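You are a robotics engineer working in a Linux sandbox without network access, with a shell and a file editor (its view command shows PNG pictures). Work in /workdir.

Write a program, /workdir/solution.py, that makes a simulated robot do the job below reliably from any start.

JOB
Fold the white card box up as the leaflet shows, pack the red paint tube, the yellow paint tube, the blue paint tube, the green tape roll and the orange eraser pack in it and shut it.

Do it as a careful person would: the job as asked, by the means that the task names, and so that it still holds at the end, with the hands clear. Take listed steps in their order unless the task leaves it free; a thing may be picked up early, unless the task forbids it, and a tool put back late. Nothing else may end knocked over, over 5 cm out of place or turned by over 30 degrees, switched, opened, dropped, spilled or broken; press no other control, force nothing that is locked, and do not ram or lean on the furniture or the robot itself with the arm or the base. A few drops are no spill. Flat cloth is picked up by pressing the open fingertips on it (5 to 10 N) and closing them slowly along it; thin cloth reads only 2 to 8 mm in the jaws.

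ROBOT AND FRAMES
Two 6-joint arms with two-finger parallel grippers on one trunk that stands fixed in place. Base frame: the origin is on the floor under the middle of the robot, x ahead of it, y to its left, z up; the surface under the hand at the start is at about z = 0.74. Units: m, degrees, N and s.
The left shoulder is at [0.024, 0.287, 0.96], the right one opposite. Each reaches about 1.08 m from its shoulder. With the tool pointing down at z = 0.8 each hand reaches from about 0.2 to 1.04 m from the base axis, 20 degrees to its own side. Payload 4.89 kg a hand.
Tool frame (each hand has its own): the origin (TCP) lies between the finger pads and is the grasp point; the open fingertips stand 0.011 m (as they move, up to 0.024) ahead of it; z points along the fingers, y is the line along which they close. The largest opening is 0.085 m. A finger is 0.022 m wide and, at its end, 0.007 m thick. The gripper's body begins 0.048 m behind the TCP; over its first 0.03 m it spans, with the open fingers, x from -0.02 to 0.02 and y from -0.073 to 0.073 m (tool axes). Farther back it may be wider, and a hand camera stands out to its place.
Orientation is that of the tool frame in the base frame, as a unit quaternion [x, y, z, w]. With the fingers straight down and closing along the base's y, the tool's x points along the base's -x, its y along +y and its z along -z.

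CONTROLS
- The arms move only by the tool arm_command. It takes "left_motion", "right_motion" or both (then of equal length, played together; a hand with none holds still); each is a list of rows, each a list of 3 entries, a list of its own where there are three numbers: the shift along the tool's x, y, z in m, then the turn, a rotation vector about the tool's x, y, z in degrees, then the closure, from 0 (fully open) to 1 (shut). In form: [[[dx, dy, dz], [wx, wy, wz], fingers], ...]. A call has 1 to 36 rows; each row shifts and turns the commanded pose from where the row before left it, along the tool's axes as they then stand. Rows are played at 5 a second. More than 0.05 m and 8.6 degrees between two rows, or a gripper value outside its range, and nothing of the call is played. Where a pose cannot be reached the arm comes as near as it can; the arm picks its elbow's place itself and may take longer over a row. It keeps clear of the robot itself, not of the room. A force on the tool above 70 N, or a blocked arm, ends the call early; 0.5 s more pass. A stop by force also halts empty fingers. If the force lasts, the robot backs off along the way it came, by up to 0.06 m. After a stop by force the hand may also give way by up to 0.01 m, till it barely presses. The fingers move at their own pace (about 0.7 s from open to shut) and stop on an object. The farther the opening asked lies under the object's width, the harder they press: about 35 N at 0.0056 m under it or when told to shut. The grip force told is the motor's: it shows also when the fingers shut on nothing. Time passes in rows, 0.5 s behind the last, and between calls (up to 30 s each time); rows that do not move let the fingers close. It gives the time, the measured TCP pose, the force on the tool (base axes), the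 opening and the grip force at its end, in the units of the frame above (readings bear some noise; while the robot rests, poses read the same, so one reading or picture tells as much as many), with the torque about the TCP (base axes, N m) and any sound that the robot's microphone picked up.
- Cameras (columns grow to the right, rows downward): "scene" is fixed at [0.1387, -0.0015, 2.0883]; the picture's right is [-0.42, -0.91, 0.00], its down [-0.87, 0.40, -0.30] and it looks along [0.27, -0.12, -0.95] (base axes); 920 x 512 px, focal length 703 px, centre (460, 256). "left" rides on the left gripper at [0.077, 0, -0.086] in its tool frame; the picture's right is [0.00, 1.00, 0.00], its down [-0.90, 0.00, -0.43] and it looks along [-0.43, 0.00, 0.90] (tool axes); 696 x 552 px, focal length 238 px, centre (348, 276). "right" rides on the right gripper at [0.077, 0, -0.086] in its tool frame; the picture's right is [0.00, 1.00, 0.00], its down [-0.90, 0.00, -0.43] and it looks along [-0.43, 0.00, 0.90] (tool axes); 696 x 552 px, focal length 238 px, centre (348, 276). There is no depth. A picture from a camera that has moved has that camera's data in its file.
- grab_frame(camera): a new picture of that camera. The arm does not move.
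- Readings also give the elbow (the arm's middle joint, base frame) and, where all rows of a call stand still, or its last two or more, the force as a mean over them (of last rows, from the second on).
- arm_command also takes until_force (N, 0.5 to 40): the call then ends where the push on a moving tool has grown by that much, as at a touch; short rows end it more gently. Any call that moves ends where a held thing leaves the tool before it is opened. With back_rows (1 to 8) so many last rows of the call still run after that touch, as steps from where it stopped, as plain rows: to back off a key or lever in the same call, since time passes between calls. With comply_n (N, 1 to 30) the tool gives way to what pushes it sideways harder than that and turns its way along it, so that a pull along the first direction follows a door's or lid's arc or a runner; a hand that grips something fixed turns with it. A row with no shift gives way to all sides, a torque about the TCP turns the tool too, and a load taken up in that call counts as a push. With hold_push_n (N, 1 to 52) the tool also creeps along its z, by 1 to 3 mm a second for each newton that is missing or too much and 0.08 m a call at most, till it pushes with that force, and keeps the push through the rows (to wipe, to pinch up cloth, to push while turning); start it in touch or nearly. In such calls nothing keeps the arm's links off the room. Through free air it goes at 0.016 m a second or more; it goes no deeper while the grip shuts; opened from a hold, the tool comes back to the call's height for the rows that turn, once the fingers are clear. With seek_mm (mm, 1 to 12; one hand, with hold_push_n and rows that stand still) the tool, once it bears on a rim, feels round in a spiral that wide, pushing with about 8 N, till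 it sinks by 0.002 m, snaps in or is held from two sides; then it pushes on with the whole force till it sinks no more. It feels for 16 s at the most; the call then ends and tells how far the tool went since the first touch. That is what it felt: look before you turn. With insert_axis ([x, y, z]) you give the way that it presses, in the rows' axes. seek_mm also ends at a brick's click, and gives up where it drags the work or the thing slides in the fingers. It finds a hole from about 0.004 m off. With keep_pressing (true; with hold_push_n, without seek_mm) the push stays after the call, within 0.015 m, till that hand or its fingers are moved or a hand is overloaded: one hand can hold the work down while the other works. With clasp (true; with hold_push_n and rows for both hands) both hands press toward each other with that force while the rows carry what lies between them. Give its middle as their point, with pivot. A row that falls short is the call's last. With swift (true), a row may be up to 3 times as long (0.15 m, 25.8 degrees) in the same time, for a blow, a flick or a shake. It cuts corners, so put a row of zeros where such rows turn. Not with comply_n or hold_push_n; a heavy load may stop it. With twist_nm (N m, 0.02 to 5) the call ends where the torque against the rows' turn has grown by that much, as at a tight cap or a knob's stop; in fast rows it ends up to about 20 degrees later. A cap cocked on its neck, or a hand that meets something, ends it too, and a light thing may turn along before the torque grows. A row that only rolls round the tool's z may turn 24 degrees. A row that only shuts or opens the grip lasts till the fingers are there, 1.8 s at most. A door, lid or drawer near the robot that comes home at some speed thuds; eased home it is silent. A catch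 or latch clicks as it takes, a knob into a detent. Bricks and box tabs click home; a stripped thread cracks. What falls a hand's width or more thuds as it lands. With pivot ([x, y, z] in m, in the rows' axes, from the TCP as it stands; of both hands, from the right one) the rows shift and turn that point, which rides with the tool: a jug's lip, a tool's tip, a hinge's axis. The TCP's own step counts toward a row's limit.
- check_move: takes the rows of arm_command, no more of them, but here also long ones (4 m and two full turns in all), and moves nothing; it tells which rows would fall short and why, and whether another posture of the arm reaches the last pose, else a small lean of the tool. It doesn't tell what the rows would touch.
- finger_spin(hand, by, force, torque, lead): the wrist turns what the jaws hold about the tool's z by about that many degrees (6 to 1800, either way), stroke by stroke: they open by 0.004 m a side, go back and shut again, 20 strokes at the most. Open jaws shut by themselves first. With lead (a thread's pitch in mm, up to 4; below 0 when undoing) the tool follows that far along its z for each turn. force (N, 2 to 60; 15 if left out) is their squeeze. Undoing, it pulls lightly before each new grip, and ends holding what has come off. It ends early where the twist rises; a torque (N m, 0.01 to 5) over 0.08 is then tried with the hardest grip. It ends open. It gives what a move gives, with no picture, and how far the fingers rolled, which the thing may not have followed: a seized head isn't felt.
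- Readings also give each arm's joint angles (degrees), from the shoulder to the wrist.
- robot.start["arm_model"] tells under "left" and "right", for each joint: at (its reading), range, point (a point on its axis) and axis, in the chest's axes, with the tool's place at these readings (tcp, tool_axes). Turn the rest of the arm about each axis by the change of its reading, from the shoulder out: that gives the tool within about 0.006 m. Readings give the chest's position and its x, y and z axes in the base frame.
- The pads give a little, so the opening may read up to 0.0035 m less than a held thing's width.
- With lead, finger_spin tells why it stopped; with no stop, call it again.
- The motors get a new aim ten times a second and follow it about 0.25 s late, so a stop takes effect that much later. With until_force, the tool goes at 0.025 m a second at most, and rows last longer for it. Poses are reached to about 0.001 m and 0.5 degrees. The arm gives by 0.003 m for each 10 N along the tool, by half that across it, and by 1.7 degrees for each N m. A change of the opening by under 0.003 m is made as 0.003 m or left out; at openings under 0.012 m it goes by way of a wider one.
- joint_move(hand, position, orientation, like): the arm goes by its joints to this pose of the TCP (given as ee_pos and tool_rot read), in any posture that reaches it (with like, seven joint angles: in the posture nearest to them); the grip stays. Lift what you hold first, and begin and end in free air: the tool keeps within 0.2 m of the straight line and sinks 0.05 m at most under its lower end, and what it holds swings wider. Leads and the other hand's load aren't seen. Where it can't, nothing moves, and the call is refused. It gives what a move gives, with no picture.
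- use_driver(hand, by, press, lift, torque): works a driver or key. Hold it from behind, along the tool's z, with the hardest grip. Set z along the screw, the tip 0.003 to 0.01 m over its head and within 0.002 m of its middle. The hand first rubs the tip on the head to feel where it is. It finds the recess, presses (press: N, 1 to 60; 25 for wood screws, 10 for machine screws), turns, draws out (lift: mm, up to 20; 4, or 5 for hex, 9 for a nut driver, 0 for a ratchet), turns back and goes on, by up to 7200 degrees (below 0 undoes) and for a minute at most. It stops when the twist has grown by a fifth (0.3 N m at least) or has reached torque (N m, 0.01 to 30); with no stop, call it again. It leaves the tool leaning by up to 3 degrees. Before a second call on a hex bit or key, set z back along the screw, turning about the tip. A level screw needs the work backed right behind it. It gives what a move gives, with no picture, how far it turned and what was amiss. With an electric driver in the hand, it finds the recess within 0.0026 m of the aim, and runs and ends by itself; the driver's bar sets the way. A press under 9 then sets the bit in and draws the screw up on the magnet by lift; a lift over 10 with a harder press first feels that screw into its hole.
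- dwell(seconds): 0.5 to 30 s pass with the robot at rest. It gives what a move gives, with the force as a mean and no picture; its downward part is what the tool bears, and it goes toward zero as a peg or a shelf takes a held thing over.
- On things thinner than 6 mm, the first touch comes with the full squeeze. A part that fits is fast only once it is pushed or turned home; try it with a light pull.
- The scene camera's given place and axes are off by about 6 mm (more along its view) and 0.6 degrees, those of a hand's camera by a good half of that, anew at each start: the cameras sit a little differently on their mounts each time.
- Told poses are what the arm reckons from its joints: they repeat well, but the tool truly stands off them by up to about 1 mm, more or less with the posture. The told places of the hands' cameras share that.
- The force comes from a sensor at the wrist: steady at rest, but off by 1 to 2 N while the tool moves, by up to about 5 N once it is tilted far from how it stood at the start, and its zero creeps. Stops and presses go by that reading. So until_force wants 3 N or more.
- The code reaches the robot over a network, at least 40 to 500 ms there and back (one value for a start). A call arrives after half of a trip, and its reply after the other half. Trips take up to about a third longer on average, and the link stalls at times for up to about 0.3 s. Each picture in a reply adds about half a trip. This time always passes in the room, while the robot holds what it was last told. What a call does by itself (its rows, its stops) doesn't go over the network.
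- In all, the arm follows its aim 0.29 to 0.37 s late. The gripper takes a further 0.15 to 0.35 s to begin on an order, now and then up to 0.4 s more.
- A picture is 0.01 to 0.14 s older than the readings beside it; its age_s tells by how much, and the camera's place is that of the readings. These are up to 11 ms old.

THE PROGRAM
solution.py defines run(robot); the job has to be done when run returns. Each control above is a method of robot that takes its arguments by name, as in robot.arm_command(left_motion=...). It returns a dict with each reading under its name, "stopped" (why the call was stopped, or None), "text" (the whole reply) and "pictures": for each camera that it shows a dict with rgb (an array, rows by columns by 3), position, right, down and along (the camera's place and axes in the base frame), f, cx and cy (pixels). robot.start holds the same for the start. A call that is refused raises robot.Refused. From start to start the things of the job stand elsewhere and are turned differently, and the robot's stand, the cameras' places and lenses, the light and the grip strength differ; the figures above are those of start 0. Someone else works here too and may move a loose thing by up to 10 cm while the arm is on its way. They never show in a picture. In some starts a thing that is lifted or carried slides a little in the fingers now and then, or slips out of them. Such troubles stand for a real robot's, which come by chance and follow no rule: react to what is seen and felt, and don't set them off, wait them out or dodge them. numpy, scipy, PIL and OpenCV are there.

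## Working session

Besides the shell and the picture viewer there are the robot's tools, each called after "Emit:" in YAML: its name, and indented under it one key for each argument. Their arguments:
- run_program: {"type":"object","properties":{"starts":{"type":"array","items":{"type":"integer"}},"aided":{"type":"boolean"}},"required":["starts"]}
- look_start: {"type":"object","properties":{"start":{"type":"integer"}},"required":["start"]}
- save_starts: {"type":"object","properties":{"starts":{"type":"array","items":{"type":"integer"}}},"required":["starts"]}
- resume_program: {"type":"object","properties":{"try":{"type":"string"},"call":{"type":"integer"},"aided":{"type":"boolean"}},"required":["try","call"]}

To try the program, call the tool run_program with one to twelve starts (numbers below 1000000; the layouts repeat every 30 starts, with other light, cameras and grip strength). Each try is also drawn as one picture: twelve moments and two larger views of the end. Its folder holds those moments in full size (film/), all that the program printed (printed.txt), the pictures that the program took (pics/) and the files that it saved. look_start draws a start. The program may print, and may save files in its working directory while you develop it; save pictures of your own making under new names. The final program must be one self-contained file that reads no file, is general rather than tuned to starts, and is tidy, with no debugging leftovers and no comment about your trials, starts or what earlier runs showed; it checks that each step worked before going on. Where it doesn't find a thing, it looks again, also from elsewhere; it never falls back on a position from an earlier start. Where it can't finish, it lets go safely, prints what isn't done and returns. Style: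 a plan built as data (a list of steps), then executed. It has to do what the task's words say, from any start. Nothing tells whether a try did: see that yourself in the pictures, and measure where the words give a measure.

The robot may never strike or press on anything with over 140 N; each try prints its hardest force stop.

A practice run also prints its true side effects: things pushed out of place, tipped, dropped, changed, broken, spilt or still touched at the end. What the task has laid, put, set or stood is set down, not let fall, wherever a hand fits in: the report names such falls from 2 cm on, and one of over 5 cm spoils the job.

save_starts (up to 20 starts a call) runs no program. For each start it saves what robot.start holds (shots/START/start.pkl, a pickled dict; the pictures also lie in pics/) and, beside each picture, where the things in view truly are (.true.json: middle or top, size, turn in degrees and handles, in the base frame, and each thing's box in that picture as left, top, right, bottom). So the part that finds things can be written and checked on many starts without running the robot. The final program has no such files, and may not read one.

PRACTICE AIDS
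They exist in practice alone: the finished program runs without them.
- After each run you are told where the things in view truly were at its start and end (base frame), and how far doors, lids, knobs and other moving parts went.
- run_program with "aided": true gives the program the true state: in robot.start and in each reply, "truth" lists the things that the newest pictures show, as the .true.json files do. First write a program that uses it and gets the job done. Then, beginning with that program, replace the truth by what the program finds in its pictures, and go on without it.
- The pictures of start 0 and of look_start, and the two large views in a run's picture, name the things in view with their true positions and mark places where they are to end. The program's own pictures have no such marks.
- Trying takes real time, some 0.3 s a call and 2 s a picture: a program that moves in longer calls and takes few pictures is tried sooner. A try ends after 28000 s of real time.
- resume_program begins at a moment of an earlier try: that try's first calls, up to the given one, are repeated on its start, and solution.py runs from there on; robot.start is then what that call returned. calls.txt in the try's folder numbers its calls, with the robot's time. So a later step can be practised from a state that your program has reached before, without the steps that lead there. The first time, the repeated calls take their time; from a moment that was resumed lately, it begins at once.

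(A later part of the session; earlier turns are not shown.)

Emit:
run_program:
  starts: [9,10,11,21,16,29]
  aided: true

```text
start 9: the program ran to its end; ended at 22 s after 15 calls; force stops 0; side effects: none; picture: runs/042_start9/film.png
truly, at the start (base frame, m): white card box middle [0.645, 0.111, 0.742], turned 64.0 degrees; red paint tube middle [0.451, 0.425, 0.75], turned -160.0 degrees; white card box inside top [0.644, 0.112, 0.743], turned 64.0 degrees; yellow paint tube middle [0.648, 0.396, 0.75], turned -62.0 degrees; blue paint tube middle [0.691, 0.294, 0.75], turned 36.0 degrees; green tape roll middle [0.666, -0.131, 0.749], turned -89.0 degrees; orange eraser pack middle [0.511, -0.125, 0.749], turned -29.0 degrees; leather washer middle [0.585, 0.512, 0.758], turned 90.0 degrees; leather washer middle [0.635, 0.512, 0.758], turned 90.0 degrees; brass thumb nut middle [0.535, 0.512, 0.754], turned 90.0 degrees; fittings board middle [0.595, 0.512, 0.749], turned -90.0 degrees; brass post bar middle [0.692, 0.512, 0.778], turned -90.0 degrees; brass thumb nut middle [0.485, 0.512, 0.754], turned 90.0 degrees; white card box right lid wing middle [0.529, 0.287, 0.742], turned to 0.0 degrees (shut 90.0, open 0.0); white card box right back ear middle [0.614, 0.258, 0.742], turned to 0.0 degrees (shut 90.0, open 0.0); white card box left side middle [0.594, 0.004, 0.742], turned to 0.0 degrees (shut 90.0, open 0.0)
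truly, at the end (base frame, m): white card box middle [0.645, 0.111, 0.742], turned 64.0 degrees; red paint tube middle [0.451, 0.425, 0.75], turned -160.0 degrees; white card box inside top [0.644, 0.112, 0.743], turned 64.0 degrees; yellow paint tube middle [0.648, 0.396, 0.75], turned -62.0 degrees; blue paint tube middle [0.691, 0.294, 0.75], turned 36.0 degrees; green tape roll middle [0.666, -0.131, 0.749], turned -89.0 degrees; orange eraser pack middle [0.511, -0.125, 0.749], turned -29.0 degrees; white card box back wall middle [0.562, 0.151, 0.742], turned to -0.1 degrees (shut 90.0, open 0.0); white card box right back ear middle [0.614, 0.258, 0.742], turned to 0.0 degrees (shut 90.0, open 0.0); white card box right side middle [0.697, 0.219, 0.742], turned to 0.0 degrees (shut 90.0, open 0.0); white card box left back ear middle [0.512, 0.043, 0.742], turned to 0.0 degrees (shut 90.0, open 0.0); white card box left side middle [0.594, 0.004, 0.742], turned to 0.0 degrees (shut 90.0, open 0.0); white card box lid middle [0.484, 0.188, 0.742], turned to -0.0 degrees (shut 90.0, open 0.0); white card box front wall middle [0.728, 0.072, 0.742], turned to -0.0 degrees (shut 90.0, open 0.0); white card box wall top middle [0.751, 0.06, 0.742], turned to -0.0 degrees (shut 90.0, open 0.0); white card box right lid wing middle [0.529, 0.287, 0.742], turned to 0.0 degrees (shut 90.0, open 0.0)
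truly, parts that move: white card box right lid wing turns from 90 (shut) to 0 (open) degrees: 0 at the start, 0 to 0 on the way, 0 at the end; white card box right back ear turns from 90 (shut) to 0 (open) degrees: 0 at the start, 0 to 0 on the way, 0 at the end; white card box left side turns from 90 (shut) to 0 (open) degrees: 0 at the start, 0 to 0 on the way, 0 at the end; white card box back wall turns from 90 (shut) to 0 (open) degrees: -0.1 at the start, -0.1 to -0.1 on the way, -0.1 at the end; white card box lid turns from 90 (shut) to 0 (open) degrees: -0 at the start, -0 to -0 on the way, -0 at the end; white card box right side turns from 90 (shut) to 0 (open) degrees: 0 at the start, 0 to 0 on the way, 0 at the end; white card box lid flap turns from 90 (shut) to 0 (open) degrees: -0 at the start, -0 to -0 on the way, -0 at the end; white card box left lid wing turns from 90 (shut) to 0 (open) degrees: 0 at the start, 0 to 0 on the way, 0 at the end

start 10: the program ran to its end; ended at 23 s after 15 calls; force stops 0; side effects: none; picture: runs/042_start10/film.png
truly, at the start (base frame, m): white card box middle [0.57, 0.14, 0.741], turned -77.0 degrees; red paint tube middle [0.661, 0.314, 0.75], turned -67.0 degrees; white card box inside top [0.572, 0.14, 0.743], turned -77.0 degrees; yellow paint tube middle [0.528, 0.367, 0.75], turned -122.0 degrees; blue paint tube middle [0.759, 0.457, 0.75], turned -88.0 degrees; green tape roll middle [0.634, -0.09, 0.749], turned -26.0 degrees; orange eraser pack middle [0.503, -0.092, 0.749], turned 97.0 degrees; leather washer middle [0.635, 0.512, 0.758], turned 90.0 degrees; leather washer middle [0.585, 0.512, 0.758], turned 90.0 degrees; brass post bar middle [0.692, 0.512,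 0.778], turned -90.0 degrees; fittings board middle [0.595, 0.512, 0.749], turned -90.0 degrees; brass thumb nut middle [0.535, 0.512, 0.754], turned 90.0 degrees; white card box right front ear middle [0.504, 0.004, 0.741], turned to -0.0 degrees (shut 90.0, open 0.0); white card box right side middle [0.596, 0.024, 0.741], turned to 0.0 degrees (shut 90.0, open 0.0); brass thumb nut middle [0.485, 0.512, 0.754], turned 90.0 degrees; red journal section middle [0.649, 0.655, 0.756], turned -90.0 degrees
truly, at the end (base frame, m): white card box middle [0.57, 0.14, 0.741], turned -77.0 degrees; red paint tube middle [0.661, 0.314, 0.75], turned -67.0 degrees; white card box inside top [0.572, 0.14, 0.743], turned -77.0 degrees; yellow paint tube middle [0.528, 0.367, 0.75], turned -122.0 degrees; blue paint tube middle [0.759, 0.457, 0.75], turned -88.0 degrees; green tape roll middle [0.634, -0.09, 0.749], turned -26.0 degrees; orange eraser pack middle [0.503, -0.092, 0.749], turned 97.0 degrees; white card box back wall middle [0.66, 0.16, 0.741], turned to -0.0 degrees (shut 90.0, open 0.0); white card box left back ear middle [0.633, 0.276, 0.741], turned to 0.0 degrees (shut 90.0, open 0.0); white card box right back ear middle [0.685, 0.044, 0.741], turned to 0.0 degrees (shut 90.0, open 0.0); white card box lid middle [0.744, 0.179, 0.741], turned to 0.0 degrees (shut 90.0, open 0.0); white card box left side middle [0.544, 0.256, 0.741], turned to 0.0 degrees (shut 90.0, open 0.0); white card box right side middle [0.596, 0.024, 0.741], turned to 0.0 degrees (shut 90.0, open 0.0); white card box front wall middle [0.481, 0.12, 0.741], turned to -0.0 degrees (shut 90.0, open 0.0); white card box wall top middle [0.455, 0.115, 0.741], turned to -0.0 degrees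 (shut 90.0, open 0.0); white card box left lid wing middle [0.723, 0.286, 0.741], turned to -0.0 degrees (shut 90.0, open 0.0)
truly, parts that move: white card box right front ear turns from 90 (shut) to 0 (open) degrees: -0 at the start, -0 to -0 on the way, -0 at the end; white card box right side turns from 90 (shut) to 0 (open) degrees: 0 at the start, 0 to 0 on the way, 0 at the end; white card box left side turns from 90 (shut) to 0 (open) degrees: 0 at the start, 0 to 0 on the way, 0 at the end; white card box left back ear turns from 90 (shut) to 0 (open) degrees: 0 at the start, 0 to 0 on the way, 0 at the end; white card box left front ear turns from 90 (shut) to 0 (open) degrees: -0 at the start, -0 to -0 on the way, -0 at the end; white card box back wall turns from 90 (shut) to 0 (open) degrees: -0 at the start, -0 to -0 on the way, -0 at the end; white card box front wall turns from 90 (shut) to 0 (open) degrees: -0 at the start, -0 to -0 on the way, -0 at the end; white card box wall top turns from 90 (shut) to 0 (open) degrees: -0 at the start, -0 to -0 on the way, -0 at the end

start 11: the program ran to its end; ended at 29 s after 15 calls; force stops 0; side effects: none; picture: runs/042_start11/film.png
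truly, at the start (base frame, m): white card box middle [0.563, -0.037, 0.741], turned -94.0 degrees; red paint tube middle [0.419, 0.091, 0.75], turned -110.0 degrees; white card box inside top [0.565, -0.037, 0.743], turned -94.0 degrees; yellow paint tube middle [0.729, 0.154, 0.75], turned -76.0 degrees; blue paint tube middle [0.626, 0.168, 0.75], turned 16.0 degrees; green tape roll middle [0.488, -0.287, 0.749], turned -179.0 degrees; orange eraser pack middle [0.615, -0.282, 0.749], turned 84.0 degrees; brass post bar middle [0.642, 0.312, 0.778], turned -90.0 degrees; leather washer middle [0.585, 0.312, 0.758], turned 90.0 degrees; leather washer middle [0.535, 0.312, 0.758], turned 90.0 degrees; fittings board middle [0.545, 0.312, 0.749], turned -90.0 degrees; white card box left back ear middle [0.661, 0.076, 0.741], turned to 0.0 degrees (shut 90.0, open 0.0); white card box left lid wing middle [0.751, 0.061, 0.741], turned to 0.0 degrees (shut 90.0, open 0.0); white card box right back ear middle [0.647, -0.161, 0.741], turned to 0.0 degrees (shut 90.0, open 0.0); white card box left side middle [0.57, 0.082, 0.741], turned to 0.0 degrees (shut 90.0, open 0.0); white card box right side middle [0.556, -0.156, 0.741], turned to -0.0 degrees (shut 90.0, open 0.0)
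truly, at the end (base frame, m): white card box middle [0.563, -0.037, 0.741], turned -94.0 degrees; red paint tube middle [0.419, 0.091, 0.75], turned -110.0 degrees; white card box inside top [0.565, -0.037, 0.743], turned -94.0 degrees; yellow paint tube middle [0.729, 0.154, 0.75], turned -76.0 degrees; blue paint tube middle [0.626, 0.168, 0.75], turned 16.0 degrees; green tape roll middle [0.488, -0.287, 0.749], turned -179.0 degrees; orange eraser pack middle [0.615, -0.282, 0.749], turned 84.0 degrees; white card box back wall middle [0.655, -0.043, 0.741], turned to -0.0 degrees (shut 90.0, open 0.0); white card box right back ear middle [0.647, -0.161, 0.741], turned to 0.0 degrees (shut 90.0, open 0.0); white card box left back ear middle [0.661, 0.076, 0.741], turned to 0.0 degrees (shut 90.0, open 0.0); white card box lid middle [0.741, -0.048, 0.741], turned to 0.0 degrees (shut 90.0, open 0.0); white card box right side middle [0.556, -0.156, 0.741], turned to -0.0 degrees (shut 90.0, open 0.0); white card box left side middle [0.57, 0.082, 0.741], turned to 0.0 degrees (shut 90.0, open 0.0); white card box front wall middle [0.472, -0.031, 0.741], turned to -0.0 degrees (shut 90.0, open 0.0); white card box wall top middle [0.446, -0.03, 0.741], turned to -0.0 degrees (shut 90.0, open 0.0); white card box right lid wing middle [0.737, -0.157, 0.741], turned to 0.0 degrees (shut 90.0, open 0.0)
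truly, parts that move: white card box left back ear turns from 90 (shut) to 0 (open) degrees: 0 at the start, 0 to 0 on the way, 0 at the end; white card box left lid wing turns from 90 (shut) to 0 (open) degrees: 0 at the start, 0 to 0 on the way, 0 at the end; white card box right back ear turns from 90 (shut) to 0 (open) degrees: 0 at the start, 0 to 0 on the way, 0 at the end; white card box left side turns from 90 (shut) to 0 (open) degrees: 0 at the start, 0 to 0 on the way, 0 at the end; white card box right side turns from 90 (shut) to 0 (open) degrees: -0 at the start, -0 to -0 on the way, -0 at the end; white card box right front ear turns from 90 (shut) to 0 (open) degrees: -0 at the start, -0 to -0 on the way, -0 at the end; white card box back wall turns from 90 (shut) to 0 (open) degrees: -0 at the start, -0 to -0 on the way, -0 at the end; white card box lid turns from 90 (shut) to 0 (open) degrees: 0 at the start, 0 to 0 on the way, 0 at the end

start 21: the program ran to its end; ended at 27 s after 15 calls; force stops 0; side effects: none; picture: runs/042_start21/film.png
truly, at the start (base frame, m): white card box middle [0.641, 0.149, 0.741], turned 18.0 degrees; red paint tube middle [0.343, 0.23, 0.75], turned -96.0 degrees; white card box inside top [0.64, 0.151, 0.743], turned 18.0 degrees; yellow paint tube middle [0.403, 0.101, 0.75], turned -122.0 degrees; blue paint tube middle [0.391, 0.323, 0.75], turned 158.0 degrees; green tape roll middle [0.375, -0.126, 0.749], turned -55.0 degrees; orange eraser pack middle [0.477, -0.071, 0.749], turned -170.0 degrees; brass post bar middle [0.592, 0.462, 0.778], turned -90.0 degrees; leather washer middle [0.535, 0.462, 0.758], turned 90.0 degrees; leather washer middle [0.485, 0.462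, 0.758], turned 90.0 degrees; fittings board middle [0.495, 0.462, 0.749], turned -90.0 degrees; red journal section middle [0.549, 0.605, 0.756], turned -90.0 degrees; brass thumb nut middle [0.435, 0.462, 0.754], turned 90.0 degrees; white card box lid flap middle [0.562, 0.397, 0.742], turned to 0.0 degrees (shut 90.0, open 0.0); pink journal section middle [0.637, 0.605, 0.756], turned -90.0 degrees; purple journal section middle [0.461, 0.605, 0.756], turned -90.0 degrees
truly, at the end (base frame, m): white card box middle [0.641, 0.149, 0.741], turned 18.0 degrees; red paint tube middle [0.343, 0.23, 0.75], turned -96.0 degrees; white card box inside top [0.64, 0.151, 0.743], turned 18.0 degrees; yellow paint tube middle [0.403, 0.101, 0.75], turned -122.0 degrees; blue paint tube middle [0.391, 0.323, 0.75], turned 158.0 degrees; green tape roll middle [0.375, -0.126, 0.749], turned -55.0 degrees; orange eraser pack middle [0.477, -0.071, 0.749], turned -170.0 degrees; white card box back wall middle [0.613, 0.237, 0.742], turned to 0.0 degrees (shut 90.0, open 0.0); white card box left back ear middle [0.5, 0.2, 0.741], turned to 0.0 degrees (shut 90.0, open 0.0); white card box right back ear middle [0.726, 0.272, 0.741], turned to 0.0 degrees (shut 90.0, open 0.0); white card box lid middle [0.587, 0.319, 0.742], turned to -0.0 degrees (shut 90.0, open 0.0); white card box left side middle [0.527, 0.113, 0.741], turned to 0.0 degrees (shut 90.0, open 0.0); white card box right side middle [0.754, 0.185, 0.741], turned to 0.0 degrees (shut 90.0, open 0.0); white card box front wall middle [0.669, 0.062, 0.741], turned to -0.0 degrees (shut 90.0, open 0.0); white card box wall top middle [0.677, 0.037, 0.741], turned to -0.0 degrees (shut 90.0, open 0.0); leather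 washer middle [0.485, 0.462, 0.758], turned 90.0 degrees
truly, parts that move: white card box lid flap turns from 90 (shut) to 0 (open) degrees: 0 at the start, 0 to 0 on the way, 0 at the end; white card box back wall turns from 90 (shut) to 0 (open) degrees: 0 at the start, 0 to 0 on the way, 0 at the end; white card box left back ear turns from 90 (shut) to 0 (open) degrees: 0 at the start, 0 to 0 on the way, 0 at the end; white card box lid turns from 90 (shut) to 0 (open) degrees: -0 at the start, -0 to -0 on the way, -0 at the end; white card box left lid wing turns from 90 (shut) to 0 (open) degrees: 0 at the start, 0 to 0 on the way, 0 at the end; white card box left side turns from 90 (shut) to 0 (open) degrees: 0 at the start, 0 to 0 on the way, 0 at the end; white card box right back ear turns from 90 (shut) to 0 (open) degrees: 0 at the start, 0 to 0 on the way, 0 at the end; white card box right lid wing turns from 90 (shut) to 0 (open) degrees: 0 at the start, 0 to 0 on the way, 0 at the end

start 16: the program ran to its end; ended at 23 s after 15 calls; force stops 0; side effects: none; picture: runs/042_start16/film.png
truly, at the start (base frame, m): white card box middle [0.634, -0.046, 0.741], turned -93.0 degrees; red paint tube middle [0.549, 0.343, 0.75], turned -160.0 degrees; white card box inside top [0.635, -0.046, 0.743], turned -93.0 degrees; yellow paint tube middle [0.885, 0.196, 0.75], turned -75.0 degrees; blue paint tube middle [0.661, 0.305, 0.75], turned 25.0 degrees; green tape roll middle [0.517, -0.244, 0.749], turned 149.0 degrees; orange eraser pack middle [0.614, -0.27, 0.749], turned -161.0 degrees; leather washer middle [0.635, 0.412, 0.758], turned 90.0 degrees; brass thumb nut middle [0.585, 0.412, 0.754], turned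 90.0 degrees; leather washer middle [0.685, 0.412, 0.758], turned 90.0 degrees; fittings board middle [0.645, 0.412, 0.749], turned -90.0 degrees; brass thumb nut middle [0.535, 0.412, 0.754], turned 90.0 degrees; brass post bar middle [0.742, 0.412, 0.778], turned -90.0 degrees; white card box right back ear middle [0.719, -0.169, 0.741], turned to 0.0 degrees (shut 90.0, open 0.0); white card box right side middle [0.628, -0.165, 0.741], turned to 0.0 degrees (shut 90.0, open 0.0); purple journal section middle [0.611, 0.555, 0.756], turned -90.0 degrees
truly, at the end (base frame, m): white card box middle [0.634, -0.046, 0.741], turned -93.0 degrees; red paint tube middle [0.549, 0.343, 0.75], turned -160.0 degrees; white card box inside top [0.635, -0.046, 0.743], turned -93.0 degrees; yellow paint tube middle [0.885, 0.196, 0.75], turned -75.0 degrees; blue paint tube middle [0.661, 0.305, 0.75], turned 25.0 degrees; green tape roll middle [0.517, -0.244, 0.749], turned 149.0 degrees; orange eraser pack middle [0.614, -0.27, 0.749], turned -161.0 degrees; white card box back wall middle [0.725, -0.05, 0.741], turned to -0.0 degrees (shut 90.0, open 0.0); white card box right back ear middle [0.719, -0.169, 0.741], turned to 0.0 degrees (shut 90.0, open 0.0); white card box lid middle [0.812, -0.055, 0.741], turned to -0.0 degrees (shut 90.0, open 0.0); white card box left back ear middle [0.731, 0.068, 0.741], turned to 0.0 degrees (shut 90.0, open 0.0); white card box right side middle [0.628, -0.165, 0.741], turned to 0.0 degrees (shut 90.0, open 0.0); white card box left side middle [0.64, 0.073, 0.741], turned to 0.0 degrees (shut 90.0, open 0.0); white card box front wall middle [0.542, -0.041, 0.741], turned to -0.0 degrees (shut 90.0, open 0.0); white card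 box right lid wing middle [0.809, -0.164, 0.741], turned to 0.0 degrees (shut 90.0, open 0.0); white card box left lid wing middle [0.82, 0.054, 0.741], turned to 0.0 degrees (shut 90.0, open 0.0)
truly, parts that move: white card box right back ear turns from 90 (shut) to 0 (open) degrees: 0 at the start, 0 to 0 on the way, 0 at the end; white card box right side turns from 90 (shut) to 0 (open) degrees: 0 at the start, 0 to 0 on the way, 0 at the end; white card box right front ear turns from 90 (shut) to 0 (open) degrees: -0 at the start, -0 to -0 on the way, -0 at the end; white card box front wall turns from 90 (shut) to 0 (open) degrees: -0 at the start, -0 to -0 on the way, -0 at the end; white card box left front ear turns from 90 (shut) to 0 (open) degrees: -0 at the start, -0 to -0 on the way, -0 at the end; white card box wall top turns from 90 (shut) to 0 (open) degrees: -0 at the start, -0 to -0 on the way, -0 at the end; white card box back wall turns from 90 (shut) to 0 (open) degrees: -0 at the start, -0 to -0 on the way, -0 at the end; white card box left back ear turns from 90 (shut) to 0 (open) degrees: 0 at the start, 0 to 0 on the way, 0 at the end

start 29: the program ran to its end; ended at 23 s after 15 calls; force stops 0; side effects: none; picture: runs/042_start29/film.png
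truly, at the start (base frame, m): white card box middle [0.627, 0.048, 0.741], turned 79.0 degrees; red paint tube middle [0.396, 0.295, 0.75], turned 77.0 degrees; white card box inside top [0.626, 0.048, 0.743], turned 79.0 degrees; yellow paint tube middle [0.796, 0.211, 0.75], turned 110.0 degrees; blue paint tube middle [0.528, 0.276, 0.75], turned -81.0 degrees; green tape roll middle [0.6, -0.188, 0.749], turned -84.0 degrees; orange eraser pack middle [0.449, -0.132, 0.749], turned 84.0 degrees; white card box left side middle [0.604, -0.069, 0.741], turned to 0.0 degrees (shut 90.0, open 0.0); white card box left front ear middle [0.697, -0.087, 0.741], turned to -0.0 degrees (shut 90.0, open 0.0); white card box left back ear middle [0.515, -0.051, 0.741], turned to 0.0 degrees (shut 90.0, open 0.0); leather washer middle [0.535, 0.412, 0.758], turned 90.0 degrees; leather washer middle [0.585, 0.412, 0.758], turned 90.0 degrees; white card box right back ear middle [0.561, 0.182, 0.741], turned to 0.0 degrees (shut 90.0, open 0.0); brass post bar middle [0.642, 0.412, 0.778], turned -90.0 degrees; white card box right lid wing middle [0.471, 0.19, 0.741], turned to 0.0 degrees (shut 90.0, open 0.0); brass thumb nut middle [0.485, 0.412, 0.754], turned 90.0 degrees
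truly, at the end (base frame, m): white card box middle [0.627, 0.048, 0.741], turned 79.0 degrees; red paint tube middle [0.396, 0.295, 0.75], turned 77.0 degrees; white card box inside top [0.626, 0.048, 0.743], turned 79.0 degrees; yellow paint tube middle [0.796, 0.211, 0.75], turned 110.0 degrees; blue paint tube middle [0.528, 0.276, 0.75], turned -81.0 degrees; green tape roll middle [0.6, -0.188, 0.749], turned -84.0 degrees; orange eraser pack middle [0.449, -0.132, 0.749], turned 84.0 degrees; white card box back wall middle [0.537, 0.065, 0.741], turned to -0.0 degrees (shut 90.0, open 0.0); white card box right back ear middle [0.561, 0.182, 0.741], turned to 0.0 degrees (shut 90.0, open 0.0); white card box left back ear middle [0.515, -0.051, 0.741], turned to 0.0 degrees (shut 90.0, open 0.0); white card box lid middle [0.452, 0.082, 0.741], turned to -0.0 degrees (shut 90.0, open 0.0); white card box right side middle [0.65, 0.165, 0.741], turned to 0.0 degrees (shut 90.0, open 0.0); white card box left side middle [0.604, -0.069, 0.741], turned to 0.0 degrees (shut 90.0, open 0.0); white card box front wall middle [0.717, 0.03, 0.741], turned to -0.0 degrees (shut 90.0, open 0.0); brass thumb nut middle [0.435, 0.412, 0.754], turned 90.0 degrees; white card box wall top middle [0.743, 0.025, 0.741], turned to -0.0 degrees (shut 90.0, open 0.0)
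truly, parts that move: white card box left side turns from 90 (shut) to 0 (open) degrees: 0 at the start, 0 to 0 on the way, 0 at the end; white card box left front ear turns from 90 (shut) to 0 (open) degrees: -0 at the start, -0 to -0 on the way, -0 at the end; white card box left back ear turns from 90 (shut) to 0 (open) degrees: 0 at the start, 0 to 0 on the way, 0 at the end; white card box right back ear turns from 90 (shut) to 0 (open) degrees: 0 at the start, 0 to 0 on the way, 0 at the end; white card box right lid wing turns from 90 (shut) to 0 (open) degrees: 0 at the start, 0 to 0 on the way, 0 at the end; white card box right side turns from 90 (shut) to 0 (open) degrees: 0 at the start, 0 to 0 on the way, 0 at the end; white card box back wall turns from 90 (shut) to 0 (open) degrees: -0 at the start, -0 to -0 on the way, -0 at the end; white card box lid turns from 90 (shut) to 0 (open) degrees: -0 at the start, -0 to -0 on the way, -0 at the end
```

```bash
ls /workdir/runs/042_start9 /workdir/runs/042_start9/pics
```

```text
/workdir/runs/042_start9:
calls.txt
film
film.png
pics
printed.txt
solution.py
views.pkl

/workdir/runs/042_start9/pics:
000_left.json
000_left.png
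000_right.json
000_right.png
000_scene.json
000_scene.png
002_left.json
002_left.png
003_right.json
003_right.png
006_left.json
006_left.png
008_left.json
008_left.png
011_left.json
011_left.png
013_right.json
013_right.png
016_right.json
016_right.png
018_right.json
018_right.png
```

```bash
cd /workdir; ls; ls src dev runs | head -120
```

```text
dev
pics
runs
shots
solution.py
src
start0
dev:
core.py
devtools.py
e1.py
e2.py
e3.py
e4.py
e5.py
e5_lid.py
e6.py
e6_lid.py
e6_tuck.py
e7.py
fold.py
fold7.py
items_view.py
lib0.py
mont.py
ov.py
vis.py

runs:
003_start2
004_start8
005_start8
006_start8
007_start8
008_start8
009_start8
010_start8
011_start8
012_start8
013_start8
014_start8
015_start8
016_start8
017_start8
018_start8
019_start8
020_start8
021_start8
022_start8
023_start8
024_start8
025_start8
026_start8
027_start8
028_start8
029_start8
030_start8
031_start8
032_start8
033_start8
034_start8
035_start8
036_start8
037_start8
038_start8
039_start8
040_start8
041_start1
041_start13
041_start22
041_start25
041_start38
041_start68
042_start10
042_start11
042_start16
042_start21
042_start29
042_start9

src:
a_core.py
collect.py
```

```bash
cd /workdir; cat src/a_core.py; cat src/collect.py
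```

```text
"""Folds a mailer box from its flat blank, packs five things in it and shuts it.

Lengths are in mm and angles in degrees. The box's own frame has its origin under the middle of
its floor, with x towards its right side and y towards its lid.
"""
from collections import namedtuple

import cv2
import numpy as np
from scipy.optimize import least_squares
from scipy.spatial.transform import Rotation

HANDS = ("left", "right")
AHEAD, LEFT, UP = np.eye(3)
SHOULDER = {"left": np.array([24.0, 287.0, 0.0]), "right": np.array([24.0, -287.0, 0.0])}
FULL_OPENING = 85.3
HALF_TIP = 11.0
FINGER = 6.7
ROLL_LIMIT = 160.0


class Setback(Exception):
    """A step did not have the effect that it should have."""


def require(condition, complaint):
    if not condition:
        raise Setback(complaint)


# ---------------------------------------------------------------------------------------- geometry

def vec(*parts):
    return np.array(parts, float)


def unit(v):
    return np.asarray(v, float) / np.linalg.norm(v)


def sin(degrees):
    return np.sin(np.radians(degrees))


def cos(degrees):
    return np.cos(np.radians(degrees))


def wrap(degrees):
    return (degrees + 180.0) % 360.0 - 180.0


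def heading(v):
    return np.degrees(np.arctan2(v[1], v[0]))


def level(degrees):
    return vec(cos(degrees), sin(degrees), 0)


def turn(axis, degrees):
    return Rotation.from_rotvec(unit(axis) * np.radians(degrees)).as_matrix()


def angle_between(a, b):
    return np.degrees(Rotation.from_matrix(a.T @ b).magnitude())


class Frame:
    """A place on the table and a turn about the vertical."""

    def __init__(self, origin, yaw):
        self.origin, self.yaw, self.R = np.asarray(origin, float), float(yaw), turn(UP, yaw)

    def at(self, x, y, z=0.0):
        return self.origin + self.along(x, y, z)

    def along(self, x, y, z=0.0):
        return self.R @ vec(x, y, z)

    def world(self, points):
        return self.origin + np.asarray(points, float) @ self.R.T

    def local(self, points):
        return (np.asarray(points, float) - self.origin) @ self.R

    def gap(self, other, reach):
        """How far a point within `reach` of the origin may differ between the two frames."""
        return np.linalg.norm((self.origin - other.origin)[:2]) + reach * np.radians(abs(wrap(self.yaw - other.yaw)))


# -------------------------------------------------------------------------------------------- arms

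Way = namedtuple("Way", "place axes opening")


def other(hand):
    return HANDS[hand == "left"]


def own_side(hand):
    return LEFT if hand == "left" else -LEFT


def aim(fingers, camera):
    """Tool axes with the fingers along one direction and the camera on the side of the other."""
    z = unit(fingers)
    x = unit(camera - z * np.dot(z, camera))
    return np.column_stack([x, np.cross(z, x), z])


def upright(camera):
    return aim(-UP, camera)


def leaning(away, lean, camera):
    return aim(-sin(lean) * away - cos(lean) * UP, camera)


def tip_length(opening):
    return 24.2 - 61.0 * (1 - np.sqrt(1 - ((opening / 2 - 5) / 61.0) ** 2))


def way(point, axes, opening=0.0, offset=(0.0, 0.0)):
    """The waypoint that puts a point of the fingertips' end plane on `point`."""
    return Way(point - axes @ vec(*offset, tip_length(opening)), axes, opening)


def touch(point, axes, toward):
    """The waypoint that puts on `point` the corner of the shut fingertips that is foremost `toward`."""
    return way(point, axes, 0.0, np.sign(np.round(axes.T @ toward, 2))[:2] * (HALF_TIP, FINGER))


def shifted(waypoint, by):
    return waypoint._replace(place=waypoint.place + by)


def roll(hand, place, axes):
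    """The last joint's angle: how far the camera stands round from facing the hand's shoulder."""
    camera = Rotation.align_vectors([-UP], [axes[:, 2]])[0].apply(axes[:, 0])
    return wrap(heading(camera) - heading(SHOULDER[hand] - place))


class Arms:
    """Both arms, driven through waypoints in the base frame."""

    def __init__(self, robot):
        self.robot, self.state = robot, robot.start
        self.aimed = {}
        for hand in HANDS:
            self.aimed[hand] = Way(*self.pose(hand), min(self.width(hand), FULL_OPENING))

    def pose(self, hand):
        return (1000 * np.array(self.state[hand + "_ee_pos"]),
                Rotation.from_quat(self.state[hand + "_tool_rot"]).as_matrix())

    def here(self, hand):
        return Way(*self.pose(hand), self.aimed[hand].opening)

    def tip(self, hand):
        place, axes = self.pose(hand)
        return place + axes[:, 2] * tip_length(self.width(hand))

    def width(self, hand):
        return 1000 * self.state[hand + "_width"]

    def force(self, hand):
        return np.array(self.state[hand + "_contact_force"])

    def heard(self, sound):
        return any(sound in line for line in self.state["text"].split("heard")[1:])

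    def wait(self, seconds):
        self.state = self.robot.dwell(seconds=seconds)

    def steady_force(self, hand, seconds=0.6):
        self.wait(seconds)
        return self.force(hand)

    def _rows(self, paths, speed, spin):
        now = {hand: self.aimed[hand] for hand in paths}
        rows = {hand: [] for hand in paths}
        for i in range(max(map(len, paths.values()))):
            goal = {hand: path[min(i, len(path) - 1)] for hand, path in paths.items()}
            count = max(int(np.ceil(max(5 * np.linalg.norm(goal[hand].place - now[hand].place) / speed,
                                        5 * angle_between(now[hand].axes, goal[hand].axes) / spin, 0.5)))
                        for hand in paths)
            for hand in paths:
                a, b = now[hand], goal[hand]
                twist = Rotation.from_matrix(a.axes.T @ b.axes).as_rotvec()
                rows[hand] += [Way(a.place + (b.place - a.place) * t, a.axes @ Rotation.from_rotvec(twist * t).as_matrix(),
                                   a.opening + (b.opening - a.opening) * t) for t in np.arange(1, count + 1) / count]
            now = goal
        return rows

    def _play(self, rows, options):
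        motion = {}
        for hand, ways in rows.items():
            motion[hand + "_motion"] = [
                [(a.axes.T @ (b.place - a.place) / 1000).tolist(),
                 Rotation.from_matrix(a.axes.T @ b.axes).as_rotvec(degrees=True).tolist(),
                 float(np.clip(1 - b.opening / FULL_OPENING, 0, 1))] for a, b in zip([self.aimed[hand]] + ways, ways)]
        self.state = self.robot.arm_command(**motion, **options)
        stop = self.state["stopped"] or ("out of reach" if "short by" in self.state["text"] else None)
        for hand, ways in rows.items():
            self.aimed[hand] = Way(*self.pose(hand), ways[-1].opening) if stop else ways[-1]
        return stop

    def attempt(self, paths, speed=230.0, spin=42.0, loaded=False, **options):
        """Plays a path for each hand and tells why they stopped early, if they did.

        A free hand starts from where it is; a `loaded` one from the aim that it is pushed off."""
        for hand in paths:
            if not loaded and np.linalg.norm(self.aimed[hand].place - self.pose(hand)[0]) < 2.0:
                self.aimed[hand] = self.here(hand)
        rows = self._rows(paths, speed, spin)
        for first in range(0, max(map(len, rows.values())), 36):
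            stop = self._play({hand: ways[first:first + 36] for hand, ways in rows.items()}, options)
            if stop:
                return stop
        return None

    def move(self, paths, **options):
        """Plays the paths to their end. Card that slips from between the fingers is no reason to stop."""
        stop = self.attempt(paths, **options)
        if stop and "left the tool" in stop:
            nearest = {hand: int(np.argmin([np.linalg.norm(w.place - self.pose(hand)[0]) for w in path]))
                       for hand, path in paths.items()}
            stop = self.attempt({hand: path[nearest[hand]:] for hand, path in paths.items()}, **options)
        require(not stop, f"a move was stopped: {stop}")

    def route(self, hand, goal):
        """Two waypoints to `goal` that turn the wrist the way round that it can go."""
        place, axes = self.pose(hand)
        middle = (place + goal.place) / 2
        halfway = (roll(hand, place, axes) + roll(hand, goal.place, goal.axes)) / 2
        camera = level(heading(SHOULDER[hand] - middle) + halfway)
        return [Way(middle, aim(axes[:, 2] + goal.axes[:, 2], camera), goal.opening), goal]

    def travel(self, goals, **options):
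        self.move({hand: self.route(hand, goal) for hand, goal in goals.items()}, **options)


def run(robot):
    import pickle
    a=Arms(robot); out=[]
    t={t['name']:t for t in robot.start['truth']}['white card box']
    box=Frame([t['centre'][0]*1000,t['centre'][1]*1000,740],t['yaw'])
    def snap(h,tag):
        r=robot.grab_frame(camera=h); out.append(dict(hand=h,tag=tag,pic=r['pictures'][h],pose=a.pose(h),width=a.width(h),truth=r['truth']))
    a.travel({'left':way(vec(560,230,1070),upright(LEFT)),'right':way(vec(560,-190,1070),upright(-LEFT))})
    for h in HANDS: snap(h,'survey')
    c=box.at(0,50)
    for h in HANDS:
        home=heading(SHOULDER[h]-c); s=own_side(h)[1]
        for k,(r,z) in enumerate(((-80*s,190),(0,130),(80*s,190))):
            g={h:way(c+z*UP,upright(level(home+r)))}
            if k==0: g[other(h)]=way(vec(450,0,1000)+420*own_side(other(h)),upright(-AHEAD))
            a.travel(g); snap(h,'cal')
    pickle.dump(out,open('views.pkl','wb'))
```

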